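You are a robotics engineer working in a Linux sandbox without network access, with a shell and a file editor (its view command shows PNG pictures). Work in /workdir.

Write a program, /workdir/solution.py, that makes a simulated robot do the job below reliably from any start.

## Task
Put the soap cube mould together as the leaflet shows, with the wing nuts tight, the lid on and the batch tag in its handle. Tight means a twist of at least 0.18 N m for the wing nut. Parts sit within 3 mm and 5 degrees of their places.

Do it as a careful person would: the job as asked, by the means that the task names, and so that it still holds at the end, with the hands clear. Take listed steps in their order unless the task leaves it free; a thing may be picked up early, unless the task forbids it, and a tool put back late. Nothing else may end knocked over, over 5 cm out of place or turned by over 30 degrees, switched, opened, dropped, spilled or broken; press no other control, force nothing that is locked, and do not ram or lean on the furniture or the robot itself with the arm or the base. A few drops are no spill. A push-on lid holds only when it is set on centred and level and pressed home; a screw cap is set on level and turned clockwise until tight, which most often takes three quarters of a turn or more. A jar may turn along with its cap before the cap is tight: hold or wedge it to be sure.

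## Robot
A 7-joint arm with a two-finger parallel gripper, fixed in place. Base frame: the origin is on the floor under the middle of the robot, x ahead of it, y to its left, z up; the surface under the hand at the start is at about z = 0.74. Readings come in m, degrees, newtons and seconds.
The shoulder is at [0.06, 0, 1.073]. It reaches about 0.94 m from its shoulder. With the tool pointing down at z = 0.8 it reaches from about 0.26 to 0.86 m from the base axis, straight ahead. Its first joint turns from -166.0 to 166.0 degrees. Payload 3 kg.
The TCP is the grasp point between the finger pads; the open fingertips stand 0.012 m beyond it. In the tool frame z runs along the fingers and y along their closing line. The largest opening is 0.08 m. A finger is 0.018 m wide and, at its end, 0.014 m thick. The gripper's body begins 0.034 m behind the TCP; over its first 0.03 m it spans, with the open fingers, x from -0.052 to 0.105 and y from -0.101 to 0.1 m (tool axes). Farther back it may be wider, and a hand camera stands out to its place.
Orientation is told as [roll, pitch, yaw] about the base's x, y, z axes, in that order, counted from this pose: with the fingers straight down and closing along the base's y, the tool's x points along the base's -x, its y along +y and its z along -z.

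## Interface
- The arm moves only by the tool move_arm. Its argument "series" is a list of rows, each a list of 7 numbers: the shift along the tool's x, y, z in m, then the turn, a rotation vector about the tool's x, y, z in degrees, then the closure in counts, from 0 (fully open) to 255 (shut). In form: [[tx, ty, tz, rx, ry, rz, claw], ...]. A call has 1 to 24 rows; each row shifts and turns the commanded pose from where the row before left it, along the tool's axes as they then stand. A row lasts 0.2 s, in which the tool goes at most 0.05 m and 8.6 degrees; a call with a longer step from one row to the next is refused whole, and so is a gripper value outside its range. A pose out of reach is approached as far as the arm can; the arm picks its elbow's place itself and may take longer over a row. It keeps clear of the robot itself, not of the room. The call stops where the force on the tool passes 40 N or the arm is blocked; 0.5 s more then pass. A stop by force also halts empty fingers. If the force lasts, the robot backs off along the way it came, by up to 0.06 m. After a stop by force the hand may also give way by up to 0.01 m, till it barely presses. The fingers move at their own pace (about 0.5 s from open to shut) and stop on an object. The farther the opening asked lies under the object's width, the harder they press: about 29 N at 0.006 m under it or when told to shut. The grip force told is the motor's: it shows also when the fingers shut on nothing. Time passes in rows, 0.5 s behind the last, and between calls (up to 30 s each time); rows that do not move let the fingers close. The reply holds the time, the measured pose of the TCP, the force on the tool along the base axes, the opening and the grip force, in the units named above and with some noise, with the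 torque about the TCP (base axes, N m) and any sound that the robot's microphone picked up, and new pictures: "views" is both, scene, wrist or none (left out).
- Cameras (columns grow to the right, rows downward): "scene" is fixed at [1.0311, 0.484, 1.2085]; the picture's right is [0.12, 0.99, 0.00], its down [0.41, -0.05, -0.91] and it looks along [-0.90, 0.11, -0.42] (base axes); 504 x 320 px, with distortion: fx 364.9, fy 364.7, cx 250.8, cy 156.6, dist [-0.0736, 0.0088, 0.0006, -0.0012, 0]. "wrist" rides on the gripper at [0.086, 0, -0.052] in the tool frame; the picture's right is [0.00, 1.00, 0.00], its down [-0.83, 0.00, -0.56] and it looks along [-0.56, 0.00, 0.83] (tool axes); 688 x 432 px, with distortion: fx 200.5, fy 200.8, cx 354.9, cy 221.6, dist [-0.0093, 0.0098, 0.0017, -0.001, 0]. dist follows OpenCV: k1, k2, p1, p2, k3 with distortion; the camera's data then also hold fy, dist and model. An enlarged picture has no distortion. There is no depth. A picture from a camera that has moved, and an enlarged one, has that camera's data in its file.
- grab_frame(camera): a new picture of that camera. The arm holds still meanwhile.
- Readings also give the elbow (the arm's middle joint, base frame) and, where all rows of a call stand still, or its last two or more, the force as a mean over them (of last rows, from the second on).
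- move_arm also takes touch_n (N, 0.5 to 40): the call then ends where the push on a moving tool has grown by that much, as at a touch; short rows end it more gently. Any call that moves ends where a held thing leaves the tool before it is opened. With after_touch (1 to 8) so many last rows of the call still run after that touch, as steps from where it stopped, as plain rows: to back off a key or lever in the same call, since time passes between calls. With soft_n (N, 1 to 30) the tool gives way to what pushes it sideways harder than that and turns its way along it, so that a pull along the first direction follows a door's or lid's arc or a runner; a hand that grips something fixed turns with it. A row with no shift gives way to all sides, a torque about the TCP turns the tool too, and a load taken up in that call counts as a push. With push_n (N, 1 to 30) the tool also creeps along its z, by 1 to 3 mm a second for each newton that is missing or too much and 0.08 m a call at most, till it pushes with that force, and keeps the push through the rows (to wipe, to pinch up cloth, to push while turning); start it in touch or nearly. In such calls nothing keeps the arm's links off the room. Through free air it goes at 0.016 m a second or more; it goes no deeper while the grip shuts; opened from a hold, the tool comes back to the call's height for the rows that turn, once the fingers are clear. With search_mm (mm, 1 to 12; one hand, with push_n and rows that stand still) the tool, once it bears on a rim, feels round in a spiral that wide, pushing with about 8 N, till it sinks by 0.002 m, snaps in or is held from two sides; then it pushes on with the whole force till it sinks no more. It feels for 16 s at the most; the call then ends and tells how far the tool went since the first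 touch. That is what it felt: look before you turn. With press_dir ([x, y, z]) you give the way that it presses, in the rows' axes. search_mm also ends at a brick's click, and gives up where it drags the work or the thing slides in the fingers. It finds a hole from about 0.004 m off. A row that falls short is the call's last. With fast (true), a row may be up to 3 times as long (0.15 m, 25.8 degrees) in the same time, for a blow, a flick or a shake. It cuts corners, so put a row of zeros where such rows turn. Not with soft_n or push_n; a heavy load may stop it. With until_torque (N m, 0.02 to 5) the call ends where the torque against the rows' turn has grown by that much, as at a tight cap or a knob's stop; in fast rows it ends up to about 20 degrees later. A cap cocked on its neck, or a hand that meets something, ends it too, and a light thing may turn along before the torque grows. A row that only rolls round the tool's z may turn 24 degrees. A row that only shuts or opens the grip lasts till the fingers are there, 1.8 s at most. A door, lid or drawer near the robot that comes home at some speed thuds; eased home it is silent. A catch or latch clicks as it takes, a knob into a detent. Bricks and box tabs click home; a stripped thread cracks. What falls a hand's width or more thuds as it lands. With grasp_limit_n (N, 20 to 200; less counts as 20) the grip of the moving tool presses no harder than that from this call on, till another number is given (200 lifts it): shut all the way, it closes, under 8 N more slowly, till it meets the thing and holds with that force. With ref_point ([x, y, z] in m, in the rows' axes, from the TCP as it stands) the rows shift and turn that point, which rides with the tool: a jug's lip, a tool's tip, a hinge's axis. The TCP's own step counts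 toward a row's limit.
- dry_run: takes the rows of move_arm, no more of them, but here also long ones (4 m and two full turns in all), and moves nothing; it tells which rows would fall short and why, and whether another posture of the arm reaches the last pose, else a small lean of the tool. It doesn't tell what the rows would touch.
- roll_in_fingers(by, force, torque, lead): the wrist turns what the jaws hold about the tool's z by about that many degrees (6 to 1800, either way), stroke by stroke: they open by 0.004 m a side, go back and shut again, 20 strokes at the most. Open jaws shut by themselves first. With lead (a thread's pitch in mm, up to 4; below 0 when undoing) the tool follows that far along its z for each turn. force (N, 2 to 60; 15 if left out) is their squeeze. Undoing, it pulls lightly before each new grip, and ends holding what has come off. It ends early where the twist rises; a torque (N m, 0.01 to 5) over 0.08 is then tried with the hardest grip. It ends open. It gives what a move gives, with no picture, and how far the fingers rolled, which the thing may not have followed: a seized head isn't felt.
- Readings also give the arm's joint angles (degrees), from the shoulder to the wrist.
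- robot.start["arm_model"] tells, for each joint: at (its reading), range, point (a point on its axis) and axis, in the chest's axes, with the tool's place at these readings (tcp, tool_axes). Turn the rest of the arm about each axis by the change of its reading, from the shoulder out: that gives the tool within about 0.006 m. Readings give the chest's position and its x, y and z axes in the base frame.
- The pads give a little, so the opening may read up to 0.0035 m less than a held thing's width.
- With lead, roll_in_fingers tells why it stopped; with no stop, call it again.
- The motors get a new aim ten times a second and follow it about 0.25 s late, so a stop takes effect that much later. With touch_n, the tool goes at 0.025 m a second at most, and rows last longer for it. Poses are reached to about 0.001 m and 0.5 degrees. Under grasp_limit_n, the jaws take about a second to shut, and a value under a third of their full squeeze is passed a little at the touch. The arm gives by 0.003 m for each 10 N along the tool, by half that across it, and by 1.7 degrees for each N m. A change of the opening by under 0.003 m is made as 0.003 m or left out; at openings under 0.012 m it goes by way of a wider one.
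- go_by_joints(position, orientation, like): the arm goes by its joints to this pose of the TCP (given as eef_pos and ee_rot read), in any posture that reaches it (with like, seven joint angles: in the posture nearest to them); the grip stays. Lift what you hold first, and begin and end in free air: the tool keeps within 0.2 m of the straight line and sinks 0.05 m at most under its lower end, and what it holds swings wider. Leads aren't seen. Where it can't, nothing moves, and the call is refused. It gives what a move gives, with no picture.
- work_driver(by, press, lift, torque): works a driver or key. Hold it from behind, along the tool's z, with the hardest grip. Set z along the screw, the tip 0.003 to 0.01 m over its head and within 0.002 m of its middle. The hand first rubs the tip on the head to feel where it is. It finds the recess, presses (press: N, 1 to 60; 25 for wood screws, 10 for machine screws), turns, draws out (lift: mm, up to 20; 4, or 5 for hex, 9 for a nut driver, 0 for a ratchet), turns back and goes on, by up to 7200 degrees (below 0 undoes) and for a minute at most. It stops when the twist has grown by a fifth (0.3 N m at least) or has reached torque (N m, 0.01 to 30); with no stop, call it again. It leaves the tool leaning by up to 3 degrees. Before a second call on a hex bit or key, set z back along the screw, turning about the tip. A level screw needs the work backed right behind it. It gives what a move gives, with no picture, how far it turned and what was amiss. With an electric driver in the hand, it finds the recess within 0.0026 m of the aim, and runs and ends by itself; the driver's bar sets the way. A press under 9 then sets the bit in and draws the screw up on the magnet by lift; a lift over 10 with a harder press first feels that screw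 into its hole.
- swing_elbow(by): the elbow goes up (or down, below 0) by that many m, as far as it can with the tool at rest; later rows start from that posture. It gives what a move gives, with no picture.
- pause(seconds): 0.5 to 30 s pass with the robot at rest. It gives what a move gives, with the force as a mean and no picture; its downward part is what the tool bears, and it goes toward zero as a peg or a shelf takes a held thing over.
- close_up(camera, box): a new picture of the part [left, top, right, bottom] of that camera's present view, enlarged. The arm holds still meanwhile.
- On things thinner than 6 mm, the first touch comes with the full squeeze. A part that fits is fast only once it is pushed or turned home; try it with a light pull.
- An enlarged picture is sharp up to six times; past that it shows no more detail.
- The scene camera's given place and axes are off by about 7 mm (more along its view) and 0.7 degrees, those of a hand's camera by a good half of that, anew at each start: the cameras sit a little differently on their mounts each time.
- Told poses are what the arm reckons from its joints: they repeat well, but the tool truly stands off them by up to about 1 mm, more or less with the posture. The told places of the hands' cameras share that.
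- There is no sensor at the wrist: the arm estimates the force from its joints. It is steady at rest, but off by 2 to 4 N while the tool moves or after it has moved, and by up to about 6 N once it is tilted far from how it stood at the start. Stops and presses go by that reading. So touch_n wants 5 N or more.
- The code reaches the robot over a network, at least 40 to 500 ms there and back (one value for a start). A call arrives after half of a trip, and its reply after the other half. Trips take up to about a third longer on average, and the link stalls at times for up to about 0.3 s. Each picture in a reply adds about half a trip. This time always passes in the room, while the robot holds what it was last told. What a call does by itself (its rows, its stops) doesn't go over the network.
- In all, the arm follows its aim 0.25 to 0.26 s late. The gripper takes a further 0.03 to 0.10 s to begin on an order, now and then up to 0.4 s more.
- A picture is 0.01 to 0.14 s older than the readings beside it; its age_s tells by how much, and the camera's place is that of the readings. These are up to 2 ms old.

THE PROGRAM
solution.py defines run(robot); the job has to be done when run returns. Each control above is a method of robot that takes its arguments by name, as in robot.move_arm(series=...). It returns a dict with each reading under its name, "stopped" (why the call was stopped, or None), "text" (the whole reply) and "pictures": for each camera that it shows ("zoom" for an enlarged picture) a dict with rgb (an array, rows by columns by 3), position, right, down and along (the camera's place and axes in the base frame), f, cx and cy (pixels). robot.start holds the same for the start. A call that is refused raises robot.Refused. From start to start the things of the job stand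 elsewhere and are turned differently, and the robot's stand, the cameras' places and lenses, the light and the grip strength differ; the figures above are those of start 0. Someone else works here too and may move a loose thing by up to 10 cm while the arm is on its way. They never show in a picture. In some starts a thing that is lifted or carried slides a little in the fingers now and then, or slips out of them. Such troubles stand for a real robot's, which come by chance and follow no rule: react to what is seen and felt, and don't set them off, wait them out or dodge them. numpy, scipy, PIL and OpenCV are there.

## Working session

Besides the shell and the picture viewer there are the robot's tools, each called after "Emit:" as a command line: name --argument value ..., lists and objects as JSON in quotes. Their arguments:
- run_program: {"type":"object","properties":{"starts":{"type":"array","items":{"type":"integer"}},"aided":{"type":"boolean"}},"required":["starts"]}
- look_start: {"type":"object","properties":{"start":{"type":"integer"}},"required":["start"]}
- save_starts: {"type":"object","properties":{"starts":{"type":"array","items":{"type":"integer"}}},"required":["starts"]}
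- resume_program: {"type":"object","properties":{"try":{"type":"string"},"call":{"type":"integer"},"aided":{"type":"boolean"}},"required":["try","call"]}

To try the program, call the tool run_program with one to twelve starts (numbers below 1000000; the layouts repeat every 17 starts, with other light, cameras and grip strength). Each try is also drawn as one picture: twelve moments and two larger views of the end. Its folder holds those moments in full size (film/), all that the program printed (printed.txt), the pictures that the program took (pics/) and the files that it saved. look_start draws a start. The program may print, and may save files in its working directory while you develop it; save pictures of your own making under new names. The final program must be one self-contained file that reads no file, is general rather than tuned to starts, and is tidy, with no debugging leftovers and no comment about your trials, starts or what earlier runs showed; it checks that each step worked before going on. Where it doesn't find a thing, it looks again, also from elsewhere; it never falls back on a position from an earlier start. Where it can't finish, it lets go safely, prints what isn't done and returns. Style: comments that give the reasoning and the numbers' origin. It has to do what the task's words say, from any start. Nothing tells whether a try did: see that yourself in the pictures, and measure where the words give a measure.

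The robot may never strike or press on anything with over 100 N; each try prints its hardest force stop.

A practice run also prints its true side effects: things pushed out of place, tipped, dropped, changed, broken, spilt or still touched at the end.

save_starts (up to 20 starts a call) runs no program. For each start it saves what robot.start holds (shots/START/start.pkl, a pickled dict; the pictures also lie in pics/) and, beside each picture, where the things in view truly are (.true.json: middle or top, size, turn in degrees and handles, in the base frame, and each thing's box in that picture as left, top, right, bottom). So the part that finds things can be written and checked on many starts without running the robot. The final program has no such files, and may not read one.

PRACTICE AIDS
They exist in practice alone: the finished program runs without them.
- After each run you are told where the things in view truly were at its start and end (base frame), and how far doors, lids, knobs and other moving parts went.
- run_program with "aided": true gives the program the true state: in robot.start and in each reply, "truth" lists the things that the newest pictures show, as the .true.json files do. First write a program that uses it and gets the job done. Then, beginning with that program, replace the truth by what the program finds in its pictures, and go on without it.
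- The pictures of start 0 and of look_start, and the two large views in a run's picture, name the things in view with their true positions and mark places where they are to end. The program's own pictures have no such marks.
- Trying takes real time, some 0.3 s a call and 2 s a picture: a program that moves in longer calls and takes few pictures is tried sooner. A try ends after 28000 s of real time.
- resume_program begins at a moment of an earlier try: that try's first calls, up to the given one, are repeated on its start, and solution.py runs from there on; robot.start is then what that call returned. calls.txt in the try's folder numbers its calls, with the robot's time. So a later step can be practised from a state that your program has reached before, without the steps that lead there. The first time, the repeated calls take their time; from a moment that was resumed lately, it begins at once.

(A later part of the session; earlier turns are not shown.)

View /workdir/m1.png

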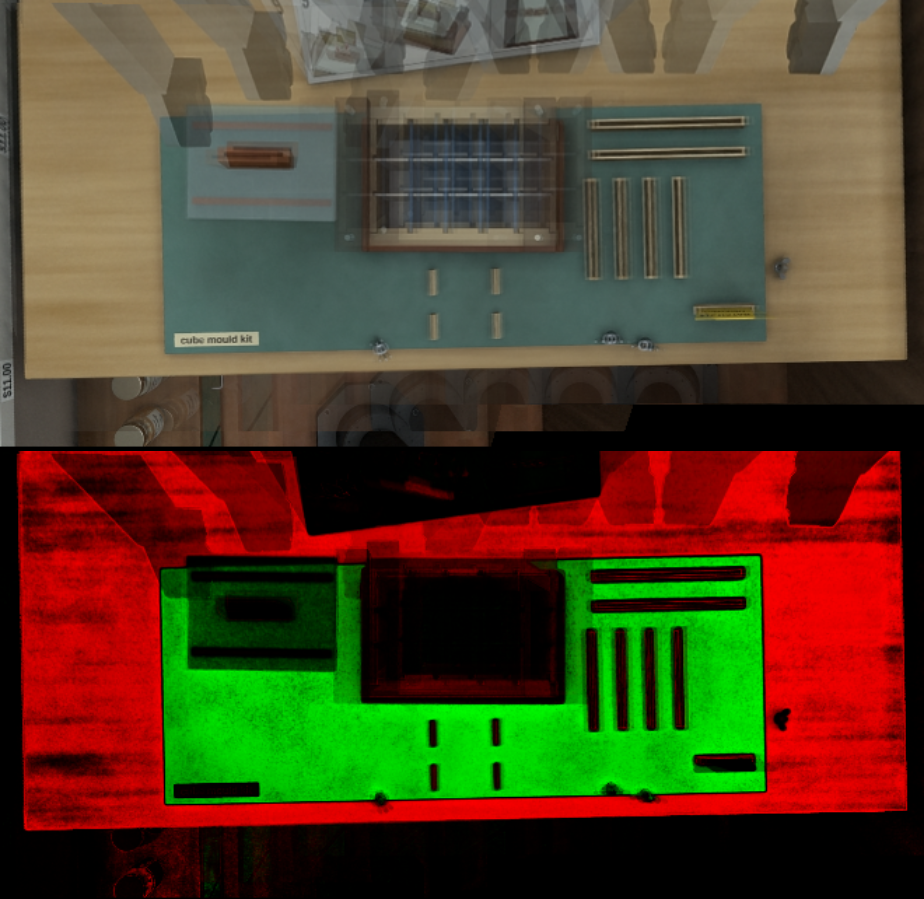

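```bash
cd /workdir && wc -l src/*.py && cat src/a_head.py src/b_shapes.py
```

```text
   98 src/a_head.py
  262 src/b_shapes.py
  260 src/c_vision.py
  220 src/d_arm.py
  180 src/e_find.py
   91 src/f_plan.py
  187 src/g_bench.py
  110 src/h_build.py
  238 src/i_nuts.py
   51 src/z_run.py
 1697 total
"""Puts the soap cube mould together in the order of its leaflet.

The fits between the parts are about half a millimetre, finer than the cameras' told places and the
arm's told pose. So every part is described by its edges (sizes measured on the kit), the hand camera
is calibrated on the mould's base, and before each insertion the held part and its seat are measured
in the same picture, where those errors cancel.

Lengths are in m and angles in degrees, except in the parts' drawings, which are in mm.
A pose is a 4 x 4 matrix in the robot's base frame.
"""
import contextlib
import functools
import itertools

import cv2
import numpy as np
from scipy import ndimage
from scipy.optimize import least_squares
from scipy.spatial import ConvexHull
from scipy.spatial.transform import Rotation

MM = 0.001
TABLE = 0.74  # the height of the table, as the task gives it


# ---------------------------------------------------------------------------------------- poses

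def pose(position=(0, 0, 0), rotation=None):
    matrix = np.eye(4)
    matrix[:3, 3] = position
    if rotation is not None:
        matrix[:3, :3] = rotation
    return matrix


def shift(x=0.0, y=0.0, z=0.0):
    return pose((x, y, z))


def turn(axis, degrees):
    return pose(rotation=Rotation.from_euler(axis, degrees, degrees=True).as_matrix())


def inv(matrix):
    return np.linalg.inv(matrix)


def from_step(step):
    """The pose of a step: three shifts and a rotation vector in degrees."""
    return pose(step[:3], Rotation.from_rotvec(step[3:], degrees=True).as_matrix())


def to_step(matrix):
    return np.r_[matrix[:3, 3], Rotation.from_matrix(matrix[:3, :3]).as_rotvec(degrees=True)]


def apply(matrix, points):
    return np.asarray(points) @ matrix[:3, :3].T + matrix[:3, 3]


def unit(vectors):
    return vectors / (np.linalg.norm(vectors, axis=-1, keepdims=True) + 1e-12)


def wrap(degrees, period=360):
    return (degrees + period / 2) % period - period / 2


def heading(vector):
    return np.degrees(np.arctan2(vector[1], vector[0]))


def yaw_of(matrix):
    return heading(matrix[:3, 0])


def tilt_of(matrix):
    return np.degrees(np.arccos(np.clip(matrix[2, 2], -1, 1)))


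def standing(position, yaw):
    return pose(position) @ turn('z', yaw)


def upright(matrix):
    return standing(matrix[:3, 3], yaw_of(matrix))


def raised(matrix, height):
    return shift(z=height) @ matrix


def distance(a, b):
    return np.linalg.norm(a[:3, 3] - b[:3, 3])


DOWN = turn('y', 180)  # the tool's axes at roll = pitch = yaw = 0


# ------------------------------------------------------------------------------ the parts' drawings

class Shape:
    """A thing as a camera sees it: pieces of edge, round rods, and convex solids that hide edges.

    It is drawn in mm, with the origin in the middle of its foot, x along it and z up.
    """
    FACES = 12  # every solid is padded to this many faces, so that all are tested in one array

    def __init__(self, name, size, piece=7.0):
        self.name, self.size, self.piece = name, np.array(size) * MM, piece
        self.points, self.reaches = np.zeros((0, 3)), np.zeros((0, 3))
        self.solids, self.rods = np.zeros((0, self.FACES, 4)), []

    def line(self, a, b):
        a, b = np.array(a, float), np.array(b, float)
        count = max(1, round(np.linalg.norm(b - a) / self.piece))
        along = (np.arange(count)[:, None] + 0.5) / count
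        self._add(a + along * (b - a), np.tile(0.3 * (b - a) / count, (count, 1)))

    def loop(self, corners):
        for a, b in zip(corners, [*corners[1:], corners[0]]):
            self.line(a, b)

    def rectangle(self, half_x, half_y, z, y=0.0):
        self.loop([(i * half_x, y + j * half_y, z) for i, j in ((1, 1), (-1, 1), (-1, -1), (1, -1))])

    def ring(self, centre, radius, count=12):
        angle = (np.arange(count) + 0.5) * 2 * np.pi / count
        spoke = radius * np.c_[np.cos(angle), np.sin(angle), 0 * angle]
        self._add(centre + spoke, 0.12 * np.cross((0, 0, 1), spoke))

    def solid(self, corners):
        # 0.15 mm undersize, so that a solid doesn't hide its own visible edges.
        faces = np.unique(ConvexHull(np.array(corners, float)).equations.round(5), axis=0)
        faces[:, 3] = (faces[:, 3] + 0.15) * MM
        self.solids = np.concatenate([self.solids, [np.resize(faces, (self.FACES, 4))]])

    def block(self, xs, ys, zs):
        self.solid(list(itertools.product(xs, ys, zs)))

    def prism(self, xs, ys, zs):
        """A block with all its edges."""
        self.block(xs, ys, zs)
        for a, b in itertools.combinations(itertools.product(xs, ys, zs), 2):
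            if np.count_nonzero(np.subtract(a, b)) == 1:
                self.line(a, b)

    def box(self, half_x, half_y, low, high):
        self.prism((-half_x, half_x), (-half_y, half_y), (low, high))

    def rod(self, x, y, heights, radii):
        """An upright cylinder or cone: where its outline lies depends on the camera."""
        angles = np.arange(10) * np.pi / 5
        self.solid([(x + r * np.cos(a), y + r * np.sin(a), z) for z, r in zip(heights, radii) for a in angles])
        count = max(2, round((heights[1] - heights[0]) / self.piece))
        for part in (np.arange(count) + 0.5) / count:
            z, radius = (np.interp(part, (0, 1), ends) for ends in (heights, radii))
            self.rods.append(np.array([x, y, z, radius, 0.3 * (heights[1] - heights[0]) / count]) * MM)

    def _add(self, points, reaches):
        self.points = np.r_[self.points, points * MM]
        self.reaches = np.r_[self.reaches, reaches * MM]

    def edges(self, eye):
        """The middles and half lengths of all pieces of edge, for a camera at `eye` (shape's frame)."""
        if not self.rods:
            return self.points, self.reaches
        rods = np.array(self.rods)
        side = unit(np.cross((0, 0, 1), eye - rods[:, :3])) * rods[:, 3:4]
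        up = rods[:, 4:] * (0, 0, 1)
        return np.r_[self.points, rods[:, :3] + side, rods[:, :3] - side], np.r_[self.reaches, up, up]

    def corners(self):
        x, y, z = self.size
        return np.array(list(itertools.product((-x / 2, x / 2), (-y / 2, y / 2), (0, z))))


CROSS_X = (-61.1, -20.4, 20.4, 61.1)  # where the short dividers stand: five cells along the mould
CROSS_Y = (-20.5, 20.5)               # where the long dividers stand: three cells across it
STUD_X, STUD_Y, STUD_TOP = 124.7, 70.0, 68.5
END_GROOVE_X = 106.2                  # the middle of the grooves that take the short walls
WALL_HEIGHT, BAR_HEIGHT, BASE_HEIGHT, LINER = 50.0, 10.0, 20.0, 0.7
RIB_HEIGHT, LID_HEIGHT, SLOT_DEPTH = 6.0, 36.0, 16.0
HUB_HEIGHT, THROAT = 10.1, 4.0


def slot(x):
    """A divider's slot: 4 mm wide, with a 6.6 mm mouth. (mouth, side, side, mouth) along x."""
    return x - 3.3, x - 2, x + 2, x + 3.3


def teeth(half, cuts):
    """What is left between the cuts, each as (mouth, side, side, mouth) along x."""
    return np.r_[-half, -half, np.ravel(cuts), half, half].reshape(-1, 4)[:, [1, 0, 3, 2]]


def draw_wall(name, length, thickness, cuts, depth):
    """A wall with upright grooves in its -y face; they widen in their top 4 mm."""
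    shape = Shape(name, (length, thickness, WALL_HEIGHT))
    half, back, top, throat = length / 2, thickness / 2, WALL_HEIGHT, WALL_HEIGHT - THROAT
    floor = depth - back
    shape.block((-half, half), (floor, back), (0, top))
    outline = [(half, back, top), (-half, back, top)]
    for mouth_0, side_0, side_1, mouth_1 in teeth(half, cuts):
        profile = ((side_0, 0), (side_0, throat), (mouth_0, top), (mouth_1, top), (side_1, throat), (side_1, 0))
        shape.solid([(x, y, z) for x, z in profile for y in (-back, floor + 1)])
        outline += [(mouth_0, floor, top), (mouth_0, -back, top), (mouth_1, -back, top), (mouth_1, floor, top)]
        shape.line((side_0, -back, 0), (side_1, -back, 0))
        for side, mouth in ((side_0, mouth_0), (side_1, mouth_1)):
            shape.line((side, -back, 0), (side, -back, throat))
            shape.line((side, -back, throat), (mouth, -back, top))
            if side != mouth:
                shape.line((side, -back, throat), (side, floor, throat))
    shape.loop(outline)
    shape.line((-half, back, 0), (half, back, 0))
    for x in (-half, half):
        shape.line((x, back, 0), (x, back, top))
        shape.line((x, back, 0), (x, -back, 0))
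    return shape


def draw_long_wall():
    wide = (98.3, 99.6, 112.75, 112.75)  # only its inner side has a lead-in
    shape = draw_wall('long wall', 276, 20, [[-x for x in wide[::-1]], *map(slot, CROSS_X), wide], 6.0)
    for x in (-STUD_X, STUD_X):
        shape.ring((x, 0, WALL_HEIGHT), 4.6)
    return shape


def draw_divider(name, length, crossings, slots_up):
    """A 3 mm plate, 44 mm high, slotted to half its height."""
    shape = Shape(name, (length, 3, 44))
    half = length / 2
    spine, rim = (0, 44) if slots_up else (44, 0)
    throat = rim + (-3 if slots_up else 3)
    shape.block((-half, half), (-1.5, 1.5), (spine, 22))
    outline = [(half, spine), (-half, spine)]
    for mouth_0, side_0, side_1, mouth_1 in teeth(half, [slot(x) for x in crossings]):
        shape.block((mouth_0, mouth_1), (-1.5, 1.5), (spine, rim))
        outline += [(side_0, 22), (side_0, throat), (mouth_0, rim), (mouth_1, rim), (side_1, throat), (side_1, 22)]
    for y in (-1.5, 1.5):
        shape.loop([(x, y, z) for x, z in outline])
    for x, z in outline:
        if z == 44:
            shape.line((x, -1.5, z), (x, 1.5, z))
    return shape


def draw_plain(name, size, piece=7.0):
    shape = Shape(name, size, piece)
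    shape.box(size[0] / 2, size[1] / 2, 0, size[2])
    return shape


def draw_bar():
    shape = draw_plain('clamp bar', (172, 35.8, BAR_HEIGHT))
    for x in (-STUD_Y, STUD_Y):
        shape.ring((x, 0, BAR_HEIGHT), 4.8)
    return shape


def draw_base():
    """Unlike the others it has its origin in its top face, on which the mould is built."""
    shape = Shape('base', (290, 180, STUD_TOP))
    shape.box(144.8, 89.8, -16.5, 0)
    shape.rectangle(100.15, 60.15, LINER)
    for x, y in itertools.product((-STUD_X, STUD_X), (-STUD_Y, STUD_Y)):
        shape.rod(x, y, (0, STUD_TOP - 1), (4, 4))
        shape.ring((x, y, STUD_TOP), 3, 8)
    return shape


def draw_lid():
    """The pane is clear: it hides nothing, and the ribs under it show."""
    shape = Shape('lid', (209, 160, LID_HEIGHT))
    for z in (RIB_HEIGHT, RIB_HEIGHT + 4):
        shape.rectangle(104.5, 79.9, z)
    for y in (-53.4, 53.4):
        shape.rectangle(98.2, 4.9, RIB_HEIGHT, y)
    shape.box(46, 9.5, RIB_HEIGHT + 4, LID_HEIGHT)
    shape.rectangle(38, 2.65, LID_HEIGHT)
    return shape


def draw_nut():
    shape = Shape('wing nut', (33, 17, 19), piece=3.0)
    shape.rod(0, 0, (0, HUB_HEIGHT), (8.3, 7.5))
    for z, radius in ((0, 8.3), (HUB_HEIGHT, 7.5)):
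        shape.ring((0, 0, z), radius, 16)
        shape.ring((0, 0, z), 4.25)
    wing = ((6.7, HUB_HEIGHT), (10.6, 19.0), (14.4, 19.0), (16.5, 14.4), (13.8, 6.2), (8.0, 3.2))
    for side in (-1, 1):
        shape.solid([(side * x, y, z) for x, z in wing for y in (-1.7, 1.7)])
        for (x0, z0), (x1, z1) in zip(wing, wing[1:]):
            shape.line((side * x1, -1.7, z1), (side * x1, 1.7, z1))
            for y in (-1.7, 1.7):
                shape.line((side * x0, y, z0), (side * x1, y, z1))
    return shape


def draw_wrist():
    """All the room that the wrist may take, in the tool's frame: it is 120 mm thick and stands 88 mm off to any side."""
    shape = Shape('wrist', (0, 0, 0))
    shape.rod(0, 0, (-210, -147), (160, 112))
    shape.ring((0, 0, -147), 112, 24)
    return shape


WRIST = draw_wrist()
BASE = draw_base()
LONG_WALL = draw_long_wall()
SHORT_WALL = draw_wall('short wall', 129.7, 11.7, [slot(y) for y in CROSS_Y], 4.5)
LONG_DIVIDER = draw_divider('long divider', 207, CROSS_X, slots_up=True)
SHORT_DIVIDER = draw_divider('short divider', 130, CROSS_Y, slots_up=False)
BAR = draw_bar()
LID = draw_lid()
TAG = draw_plain('batch tag', (74, 2.2, 50), piece=5.0)
NUT = draw_nut()


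@functools.lru_cache
def draw_hand(opening):
    """The fingers, the body and the camera on its stalk, in the tool's frame; the opening is in mm."""
    shape = Shape('hand', (0, 0, 0))
    inner = opening / 2
    for side in (-1, 1):
        shape.prism((-9.3, 9.3), (side * inner, side * (inner + 14.5)), (-7, 12.3))
        shape.solid([(x, side * (inner + y), z)
                     for x in (-11, 11) for y, z in ((8, -6), (15, -6), (27, -27), (27, -34), (10, -34))])
    shape.prism((-21, 21), (-101, 101), (-42, -34))
    shape.prism((-32, 32), (-101, 101), (-110, -42))
    shape.prism((-52, -32), (-25, 25), (-110, -45))
    shape.prism((32, 105), (-45, 45), (-90, -38))
    return shape


class Part:
    """A shape at a place. Of a part in the mould, `seat` is the place where it belongs."""

    def __init__(self, shape, place, seat=None):
        self.shape, self.place, self.seat = shape, place, seat

    def corners(self):
        return apply(self.place, self.shape.corners())

    def stands_over(self, point, margin):
        return np.all(np.abs(apply(inv(self.place), point)[:2]) < self.shape.size[:2] / 2 + margin)

    def solids(self):
        """The solids as faces (a, b, c, d); inside is where all of a solid's faces give less than zero."""
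        return self.shape.solids @ inv(self.place)

    def gap_to(self, others):
        """About the least distance to the other parts."""
        def least(part, solids):
            points = apply(part.place, part.shape.points)
            depths = (points @ solids[..., :3].reshape(-1, 3).T).reshape(len(points), -1, Shape.FACES) + solids[..., 3]
            return depths.max(axis=2).min()

        return min((min(least(self, other.solids()), least(other, self.solids())) for other in others), default=1.0)
```

```bash
cd /workdir && cat src/c_vision.py src/d_arm.py
```

```text
# --------------------------------------------------------------------------- pictures and edge fits

def told_camera(picture):
    axes = np.array([picture['right'], picture['down'], picture['along']]).T
    return pose(picture['position'], Rotation.from_matrix(axes).as_matrix())


class View:
    """A picture with its camera's pose, the tool's pose at the time, and the hand's bulk in it."""

    def __init__(self, picture, camera, tool=None, opening=0.0):
        self.rgb = np.asarray(picture['rgb'], np.float32)
        self.focal = np.array([picture['f'], picture.get('fy', picture['f'])])
        self.centre = np.array([picture['cx'], picture['cy']])
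        self.dist = picture.get('dist')
        self.extent = np.array(self.rgb.shape[1::-1])
        self.camera, self.tool = camera, tool
        self.hand = np.zeros((0, Shape.FACES, 4))
        if tool is not None:
            # 1 mm oversize, so that no edge of the hand is taken for a part's.
            solids = Part(draw_hand(round(opening / MM)), tool).solids() - (0, 0, 0, MM)
            self.hand = solids[(solids @ camera[:, 3]).max(axis=1) > 0]

    @property
    def eye(self):
        return self.camera[:3, 3]

    def project(self, points):
        local = (np.asarray(points) - self.eye) @ self.camera[:3, :3]
        # What lies behind the camera is thrown far out of the picture.
        xy = np.where(local[..., 2:] > 0.005, local[..., :2] / np.maximum(local[..., 2:], 0.005), 9.0)
        if self.dist is not None:
            k1, k2, p1, p2 = self.dist[:4]
            x, y = xy[..., 0], xy[..., 1]
            r = np.minimum(x * x + y * y, 2.0 * np.sum((self.extent / 2 / self.focal) ** 2))
            gain = 1 + k1 * r + k2 * r * r
            xy = np.stack([x * gain + 2 * p1 * x * y + p2 * (r + 2 * x * x),
                           y * gain + 2 * p2 * x * y + p1 * (r + 2 * y * y)], -1)
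        return xy * self.focal + self.centre

    def inside(self, pixels, margin=2):
        return np.all((pixels > margin) & (pixels < self.extent - 1 - margin), axis=-1)

    def sample(self, pixels):
        """Colours at a two-dimensional array of pixels."""
        return cv2.remap(self.rgb, pixels.astype(np.float32), None, cv2.INTER_LINEAR, borderMode=cv2.BORDER_REPLICATE)

    def hidden(self, points, solids):
        """Which points have one of the solids between them and the camera."""
        if not len(solids):
            return np.zeros(len(points), bool)
        start = (solids[..., :3] @ self.eye + solids[..., 3]).astype(np.float32)
        rate = ((points - self.eye) @ solids[..., :3].reshape(-1, 3).T).astype(np.float32).reshape(-1, *start.shape)
        crossing = -start / np.where(np.abs(rate) < 1e-9, np.float32(1e-9), rate)
        enter = np.where(rate <= -1e-9, crossing, 0).max(axis=2)
        leave = np.where(rate > -1e-9, crossing, 1).min(axis=2)
        return (np.maximum(enter, 0) < np.minimum(leave, 1)).any(axis=1)


class Edges:
    """The visible edge pieces of some parts in one view, and the colour steps found across each."""
    STEP = 0.5      # px between the samples of a profile
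    FAINT = 0.012   # colour change per px, as a part of the brightness, that is just told from grain

    def __init__(self, view, parts, others, reach):
        self.view = view
        points, reaches, owners = [], [], []
        for index, part in enumerate(parts):
            middles, halves = part.shape.edges(apply(inv(part.place), view.eye))
            points.append(apply(part.place, middles))
            reaches.append(halves @ part.place[:3, :3].T)
            owners.append(np.full(len(middles), index))
        points, reaches, owners = (np.concatenate(each) for each in (points, reaches, owners))
        pixels = view.project(points)
        along = view.project(points + reaches) - pixels
        keep = view.inside(pixels, 4) & (np.linalg.norm(along, axis=1) > 0.25)
        solids = np.concatenate([view.hand, *(part.solids() for part in [*parts, *others])])
        keep[keep] = ~view.hidden(points[keep], solids)
        self.points, self.pixels, self.owners, along = points[keep], pixels[keep], owners[keep], along[keep]
        self.normals = unit(along[:, ::-1] * (1, -1))
        self.pixel_size = np.linalg.norm(self.points - view.eye, axis=1) / view.focal[0]
        if keep.any():
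            self._find_steps(along, min(60, 3 + reach / self.pixel_size.min()))

    def _find_steps(self, along, span):
        count = int(span / self.STEP) + 4
        self.offsets = np.arange(-count, count + 1) * self.STEP
        across = self.pixels[:, None] + self.offsets[:, None] * self.normals[:, None]
        profile = np.mean([self.view.sample(across + part * along[:, None]) for part in np.linspace(-1, 1, 5)], axis=0)
        slope = np.linalg.norm(ndimage.gaussian_filter1d(profile, 1.4, axis=1, order=1), axis=2) / self.STEP
        contrast = slope / (np.linalg.norm(profile, axis=2) + 40)
        before, after = np.roll(slope, 1, axis=1), np.roll(slope, -1, axis=1)
        peak = (slope > before) & (slope >= after) & (contrast > 0.5 * self.FAINT) & self.view.inside(across)
        peak[:, [0, -1]] = False
        # A parabola through three samples places each step to about a twentieth of a pixel.
        self.steps = self.offsets + 0.5 * self.STEP * (before - after) / np.minimum(before - 2 * slope + after, -1e-6)
        self.strength = np.where(peak, contrast ** 2 / (contrast ** 2 + (2 * self.FAINT) ** 2), 0)

    def jacobian(self, pivot):
        """How many px each piece moves across itself for a step (m, degrees) made in the pivot's frame."""
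        local = apply(inv(pivot), self.points)
        moves = [np.tile(axis, (len(local), 1)) for axis in np.eye(3)]
        moves += [np.cross(axis, local) * np.pi / 180 for axis in np.eye(3)]
        tiny = 1e-5
        return np.stack([np.sum((self.view.project(self.points + tiny * move @ pivot[:3, :3].T) - self.pixels)
                                * self.normals, axis=1) / tiny for move in moves], axis=1)

    def votes(self, steps, jacobian, blur):
        """For each step, the sum of the strengths found where it would move the pieces."""
        moving = np.any(jacobian, axis=1)
        width = np.maximum(0.7, blur / self.pixel_size[moving, None]) / self.STEP
        strength, table = self.strength[moving], self.strength[moving]
        for k in range(1, min(int(2.5 * width.max(initial=0)) + 1, len(self.offsets))):
            weight = np.exp(-0.5 * (k / width) ** 2)
            table[:, k:] = np.maximum(table[:, k:], weight * strength[:, :-k])
            table[:, :-k] = np.maximum(table[:, :-k], weight * strength[:, k:])
        moved = steps @ jacobian[moving].T.astype(np.float32)
        index = np.clip(np.rint((moved - self.offsets[0]) / self.STEP).astype(np.int32), 0, len(self.offsets) - 1)
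        return table[np.arange(len(table)), index].sum(axis=-1)

    def match(self, moved, width):
        """The best step near each expected move: its distance from there (px) and its weight."""
        gaps = self.steps - moved[:, None]
        weights = self.strength * np.exp(-0.5 * np.minimum(gaps / np.reshape(width, (-1, 1)), 20) ** 2)
        rows, best = np.arange(len(moved)), weights.argmax(axis=1)
        return np.where(weights[rows, best] > 0, gaps[rows, best], 0), weights[rows, best]


class Freedom:
    """A way in which some parts may be off together, in all views or in just one.

    `spread` is how far (m, degrees, along and about the pivot's axes) they may be expected to be off;
    a zero holds that direction. `search` is how far to try every pose first, which keeps a row of like
    edges from catching the fit.
    """

    def __init__(self, parts, spread, search=None, pivot=None, view=None):
        self.parts, self.view, self.search = parts, view, search
        self.pivot = parts[0].place if pivot is None else pivot
        self.spread = np.maximum(spread, 1e-7)
        self.step = np.zeros(6)

    @property
    def motion(self):
        return self.pivot @ from_step(self.step) @ inv(self.pivot)

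    def moves(self, part, view):
        return part in self.parts and self.view in (None, view)


class Fit:
    """Moves parts by their freedoms until their edges lie on the colour steps in the views.

    The freedoms are searched in their order; `others` only hide edges.
    """

    def __init__(self, views, freedoms, others=()):
        self.views, self.freedoms, self.others = views, freedoms, others
        self.parts = list(dict.fromkeys(part for freedom in freedoms for part in freedom.parts))
        self.owners, self.weights = np.zeros(0, int), np.zeros(0)
        for freedom in freedoms:
            if freedom.search is not None:
                self._search(freedom)
        for slack in (0.8 * MM, 0.25 * MM):
            self._settle(slack)

    def place_of(self, part, view=None):
        place = part.place
        for freedom in reversed(self.freedoms):
            if freedom.moves(part, view):
                place = freedom.motion @ place
        return place

    def found(self, parts):
        """How many visible edge pieces of these parts were found, and how many there are."""
        mine = np.isin(self.owners, [self.parts.index(part) for part in parts])
        return self.weights[mine].sum(), mine.sum()

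    def support_of(self, parts):
        """The share of their visible edges that was found, 0 to 1; a handful of edges proves nothing."""
        found, count = self.found(parts)
        return found / max(count, 20)

    @property
    def place(self):
        return self.place_of(self.parts[0])

    @property
    def support(self):
        return self.support_of(self.parts)

    def _edges(self, reach, freedoms):
        """For each view: the edges, and how they move with these freedoms."""
        for view in self.views:
            edges = Edges(view, [Part(part.shape, self.place_of(part, view)) for part in self.parts], self.others, reach)
            if len(edges.points):
                moved = (np.array([freedom.moves(part, view) for part in self.parts]) for freedom in freedoms)
                yield edges, np.hstack([edges.jacobian(freedom.motion @ freedom.pivot) * mask[edges.owners, None]
                                        for freedom, mask in zip(freedoms, moved)])

    def _search(self, freedom):
        arm = max(np.linalg.norm(part.shape.size[:2]) / 2 for part in freedom.parts) * np.pi / 180
        lengths = np.array(freedom.search) * (1, 1, 1, arm, arm, arm)
        # A grid of some 4000 poses, evenly spaced in what they move the edges by.
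        pitch = max(0.3 * MM, (np.prod(2 * lengths[lengths > 0]) / 4000) ** (1 / np.count_nonzero(lengths)))
        axes = [np.linspace(-far, far, 2 * int(np.ceil(length / pitch)) + 1) for far, length in zip(freedom.search, lengths)]
        grid = np.stack(np.meshgrid(*axes), -1).reshape(-1, 6).astype(np.float32)
        votes = -0.5 * np.sum((grid / freedom.spread) ** 2, axis=1)
        for edges, jacobian in self._edges(np.linalg.norm(lengths), [freedom]):
            votes += edges.votes(grid, jacobian, 0.6 * pitch)
        freedom.step = grid[np.argmax(votes)].astype(float)

    def _settle(self, slack):
        found = list(self._edges(3 * slack, self.freedoms))
        if not found:
            return
        steps = np.concatenate([freedom.step for freedom in self.freedoms])
        prior = np.diag(np.concatenate([freedom.spread for freedom in self.freedoms]) ** -2.0)
        change = np.zeros_like(steps)
        for narrowing in (1.5, 1.0, 1.0, 0.8, 0.7, 0.7):
            normal, pull = prior.copy(), -prior @ (steps + change)
            for edges, jacobian in found:
                gaps, weights = edges.match(jacobian @ change, narrowing * np.hypot(0.8, slack / edges.pixel_size))
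                # A step is placed to 0.4 px and drawn to 0.1 mm; neighbours share their errors, hence the 4.
                weights = weights / (4 * (0.4 ** 2 + (0.1 * MM / edges.pixel_size) ** 2))
                normal += (jacobian.T * weights) @ jacobian
                pull += (jacobian.T * weights) @ gaps
            change += np.linalg.solve(normal, pull)
        for freedom, step, doubt in zip(self.freedoms, change.reshape(-1, 6), np.diag(np.linalg.inv(normal)).reshape(-1, 6)):
            freedom.step, freedom.doubt = to_step(from_step(freedom.step) @ from_step(step)), np.sqrt(doubt)
        self.owners = np.concatenate([edges.owners for edges, _ in found])
        self.weights = np.concatenate([edges.match(jacobian @ change, np.hypot(1.0, 0.4 * MM / edges.pixel_size))[1]
                                       for edges, jacobian in found])


def fit_part(part, views, spread, search=None, others=()):
    return Fit(views, [Freedom([part], spread, search)], others)


def calibrate(views, base, mount):
    """The hand camera's true pose on the tool and the base's pose, from views of the base."""
    sightings = []
    for view in views:
        fit = fit_part(Part(BASE, base), [view], (0.01, 0.01, 0.01, 1, 1, 2), (0.01, 0.01, 0.008, 0, 0, 1.5))
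        fit = fit_part(Part(BASE, fit.place), [view], (0.005, 0.005, 0.005, 1, 1, 1), (0.002, 0.002, 0, 0.6, 0.6, 0))
        if fit.support > 0.5:
            sightings.append((view.tool, inv(view.camera) @ fit.place))
    if len(sightings) < 4:
        raise Trouble('the base was not seen well enough')

    def misfits(steps):
        # The arm stands about 0.5 mm and 0.1 degree off its told pose; the camera 4 mm and 0.4 degree off its own.
        place, camera = base @ from_step(steps[:6]), mount @ from_step(steps[6:])
        offsets = [to_step(inv(tool) @ place @ inv(seen) @ inv(camera)) for tool, seen in sightings]
        return np.r_[np.ravel(offsets / np.repeat((0.5 * MM, 0.1), 3)), steps[6:] / np.repeat((4 * MM, 0.4), 3)]

    result = least_squares(misfits, np.zeros(12), x_scale=np.tile(np.repeat((MM, 0.1), 3), 2), loss='soft_l1')
    dbg('  mount', mmdeg(result.x[6:]), 'base', (base @ from_step(result.x[:6]))[:3, 3] * 1e3, 'tilt', tilt_of(base @ from_step(result.x[:6])), 'rms', np.std(result.fun), np.abs(result.fun).max())
    return base @ from_step(result.x[:6]), mount @ from_step(result.x[6:])


# ---------------------------------------------------------------------------------------- the arm

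class Trouble(Exception):
    """A step that didn't work."""


def tool_pose(position, yaw):
    """The tool pointing straight down; its hand camera then looks along `yaw`."""
    return standing(position, yaw) @ DOWN


def tool_yaw(tool):
    return yaw_of(tool @ DOWN)


class Arm:
    """Motion in the base frame, and the cameras' pictures as views."""
    ROW_SHIFT, ROW_TURN = 0.045, 8.0  # a little under what a row may do
    WIDEST = 0.08
    # From the arm's model: shoulder to wrist at full stretch, wrist to the last axis, and along that to the TCP.
    STRETCH, WRIST_OFFSET, HAND_LENGTH = 0.7194, 0.088, 0.207
    # A held wall hangs 50 mm under the TCP and a move by joints may sink 50 mm; the studs are 97 mm high.
    TRAVEL_HEIGHT = TABLE + 0.21

    def __init__(self, robot):
        self.robot, self.claw, self.load = robot, 0, None
        self._read(robot.start)
        self.aim = self.tool  # the commanded pose, from which the rows count
        self.model = {name: np.array(entry) for name, entry in robot.start['arm_model'].items()
                      if name in ('at', 'range', 'point', 'axis', 'tcp', 'tool_axes')}
        self.chest = pose(robot.start['chest position'], np.array(robot.start['chest axes']).T)
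        self.shoulder = apply(self.chest, self.model['point'][0])
        self.wrist_range = self.model['range'][6]
        self.lenses = robot.start['pictures']
        self.told_mount = inv(self.tool) @ told_camera(self.lenses['wrist'])
        # The hand camera in the tool's frame and the scene camera in the base frame; both are calibrated later.
        self.mount, self.room_camera = self.told_mount, told_camera(self.lenses['scene'])

    def _read(self, reply):
        self.tool = pose(reply['eef_pos'], Rotation.from_euler('xyz', reply['ee_rot'], degrees=True).as_matrix()) @ DOWN
        self.force, self.torque = np.array(reply['wrist_force']), np.array(reply['wrist_torque'])
        self.opening, self.joints = reply['gripper_width'], np.array(reply['joint angles'])
        self.reply = reply
        stopped = reply['stopped'] or ('a row fell short' if 'out of reach' in reply['text'] else None)
        if stopped:
            dbg('   stopped:', stopped[:70], self.force, self.torque, self.opening * 1e3)
            self.aim = self.tool
        return stopped

    def call(self, control, **arguments):
        try:
            return getattr(self.robot, control)(**arguments)
        except self.robot.Refused as refusal:
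            raise Trouble(f'{control} was refused: {refusal}') from None

    # What the arm can reach

    def spare_reach(self, tool):
        """How far the arm is from its full stretch; below zero the pose is out of reach."""
        to_last_joint = tool[:3, 3] - self.HAND_LENGTH * tool[:3, 2] - self.shoulder
        along = to_last_joint @ tool[:3, 2]
        across = np.sqrt(to_last_joint @ to_last_joint - along ** 2)
        return self.STRETCH - np.hypot(along, across - self.WRIST_OFFSET)

    def bearing(self, point):
        return heading(point - self.shoulder)

    def wrist_angle(self, tool):
        """The last joint's angle with the elbow straight up, within the turn that centres on its range."""
        middle = np.mean(self.wrist_range)
        return middle + wrap(self.bearing(tool[:3, 3]) - tool_yaw(tool) - middle)

    def wrist_room(self, tool):
        """Degrees that the last joint has left to its nearer stop."""
        angle = self.wrist_angle(tool)
        return min(angle - self.wrist_range[0], self.wrist_range[1] - angle)

    def tool_at(self, joints):
        model, chain = self.model, self.chest
        turns = Rotation.from_rotvec(unit(model['axis']) * (joints - model['at'])[:, None], degrees=True).as_matrix()
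        for point, rotation in zip(model['point'], turns):
            chain = chain @ pose(point - rotation @ point, rotation)
        return chain @ pose(model['tcp'], model['tool_axes'].T)

    def posture(self, tool):
        """Joint angles with the elbow up that suit a pose; None if there are none.

        A tool that leans far can need the forearm turned over, and all joints then keep 15 degrees off their stops.
        """
        usual = np.array([self.bearing(tool[:3, 3]), 25, 0, 105, 0, 50, self.wrist_angle(tool)])
        if tilt_of(tool @ DOWN) < 28:
            return usual if self.wrist_room(tool) > 6 else None
        low, high = (self.model['range'] + (15, -15)).T
        low[2], high[2] = -50, 50  # the third joint lays the elbow over

        def misfits(joints):
            return np.r_[to_step(inv(tool) @ self.tool_at(joints)) / np.repeat((MM, 0.2), 3), joints[2] / 100]

        for twist in (0, 130, -130):
            start = usual + (0, 0, 0, 0, twist, 0, -twist)
            start[6] = low[6] + (start[6] - low[6]) % 360
            result = least_squares(misfits, np.clip(start, low + 1, high - 1), bounds=(low, high), max_nfev=30)
            if np.abs(result.fun[:6]).max() < 1:
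                return result.x
        return None

    def reaches(self, tool):
        """The arm stops 0.6 mm short of full stretch, and a closer look can move a part by 2 mm."""
        return self.spare_reach(tool) > 2.5 * MM and self.posture(tool) is not None

    def within_reach(self, tool):
        """The pose, drawn in towards the shoulder as far as that is needed."""
        inward = turn('z', self.bearing(tool[:3, 3]))[:3, 0] * -MM
        while self.spare_reach(tool) < 2 * MM:
            tool = shift(*inward) @ tool
        return tool

    def overhead(self, tool):
        return self.within_reach(raised(tool, max(0.0, self.TRAVEL_HEIGHT - tool[2, 3])))

    # Motion

    def fly(self, target, like):
        """A move through free air, by the joints."""
        orientation = Rotation.from_matrix((target @ DOWN)[:3, :3]).as_euler('xyz', degrees=True)
        reply = self.call('go_by_joints', position=target[:3, 3].tolist(), orientation=orientation.tolist(),
                          like=[float(angle) for angle in like])
        self.aim = target
        return self._read(reply)

    def rows(self, steps, **options):
        """Runs steps that count in the tool's own frame. Returns why the arm stopped, if it did."""
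        for first in range(0, len(steps), 24):
            batch = steps[first:first + 24]
            reply = self.call('move_arm', series=[[*map(float, step), self.claw] for step in batch], **options)
            for step in batch:
                self.aim = self.aim @ from_step(step)
            stopped = self._read(reply)
            if stopped:
                return stopped
        return None

    def follow(self, path, rest=0, **options):
        """One row for each pose. Rows of rest at the end let the arm settle from 0.7 mm to 0.3 mm."""
        steps = [to_step(inv(a) @ b) for a, b in zip([self.aim, *path], path)]
        return self.rows(steps + [np.zeros(6)] * rest, **options)

    def move(self, *targets, speed=0.15, **options):
        """Straight moves from one target to the next."""
        path = [self.aim]
        for target in targets:
            start, whole = path[-1], to_step(inv(path[-1]) @ target)
            count = int(max(1, np.ceil(np.linalg.norm(whole[:3]) / min(self.ROW_SHIFT, 0.2 * speed)),
                            np.ceil(np.linalg.norm(whole[3:]) / self.ROW_TURN)))
            path += [start @ from_step(whole * (k + 1) / count) for k in range(count)]
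        return self.follow(path[1:], **options)

    def roll(self, degrees, pace=23.5, rest=0, **options):
        """Turns about the tool's own axis, clockwise from above, by `pace` degrees a row at the most."""
        count = int(np.ceil(abs(degrees) / pace))
        return self.rows([np.r_[np.zeros(5), degrees / count]] * count + [np.zeros(6)] * rest, **options)

    def rise(self):
        if self.aim[2, 3] < self.TRAVEL_HEIGHT - 0.005:
            return self.move(self.overhead(self.aim))
        return None

    def travel(self, target, then=None):
        """Up, across and down to a pose in free air, in a posture that suits the pose that is to follow."""
        like = self.posture(target if then is None else then)
        if like is None:
            raise Trouble('the wrist has no room for a pose')
        stopped = self.rise() or self.fly(self.overhead(target), like) or self.move(target, rest=1)
        if stopped:
            raise Trouble(f'the arm was stopped on its way: {stopped}')

    def jaws(self, opening, **options):
        self.claw = int(np.clip(round(255 * (1 - opening / self.WIDEST)), 0, 255))
        self.rows([np.zeros(6)], **options)

    def grip(self, opening):
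        """Shuts the jaws, and keeps in mind where the load came from and how wide they were."""
        self.jaws(0)
        self.load = self.aim, opening

    def release(self):
        _, opening = self.load
        self.load = None
        self.jaws(opening)

    def holds(self, width):
        """The pads give, so the opening may read 3.5 mm under the width."""
        return max(width - 3.5 * MM, 0.5 * MM) < self.opening < width + 2 * MM

    # Pictures

    def _picture(self, name, camera, points):
        """A picture, enlarged as far as it still shows these points (six times at the most)."""
        whole = View(self.lenses[name], camera)
        pixels = np.clip(whole.project(points), 0, whole.extent)
        low, high = pixels.min(axis=0), pixels.max(axis=0)
        half = whole.extent / 2 * np.clip(np.max((high - low + 12) / whole.extent), 1 / 6, 1)
        middle = np.clip((low + high) / 2, half, whole.extent - half)
        return self.call('close_up', camera=name, box=np.r_[middle - half, middle + half].tolist())['pictures']['zoom']

    def look(self, points):
        picture = self._picture('wrist', self.tool @ self.mount, points)
        tool = told_camera(picture) @ inv(self.told_mount)
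        return View(picture, tool @ self.mount, tool, self.opening)

    def look_from_room(self, points):
        return View(self._picture('scene', self.room_camera, points), self.room_camera, self.tool, self.opening)

    def viewpoint(self, point, yaw, away, lean=0.0, slant=20.0):
        """The tool's pose from which the hand camera sees a point `slant` degrees ahead of straight down."""
        tool = turn('z', yaw) @ turn('y', lean) @ DOWN
        sight = (turn('z', yaw) @ turn('y', -slant))[:3, :3] @ (0, 0, -away)
        return self.within_reach(shift(*(point - sight - tool[:3, :3] @ self.mount[:3, 3])) @ tool)
```

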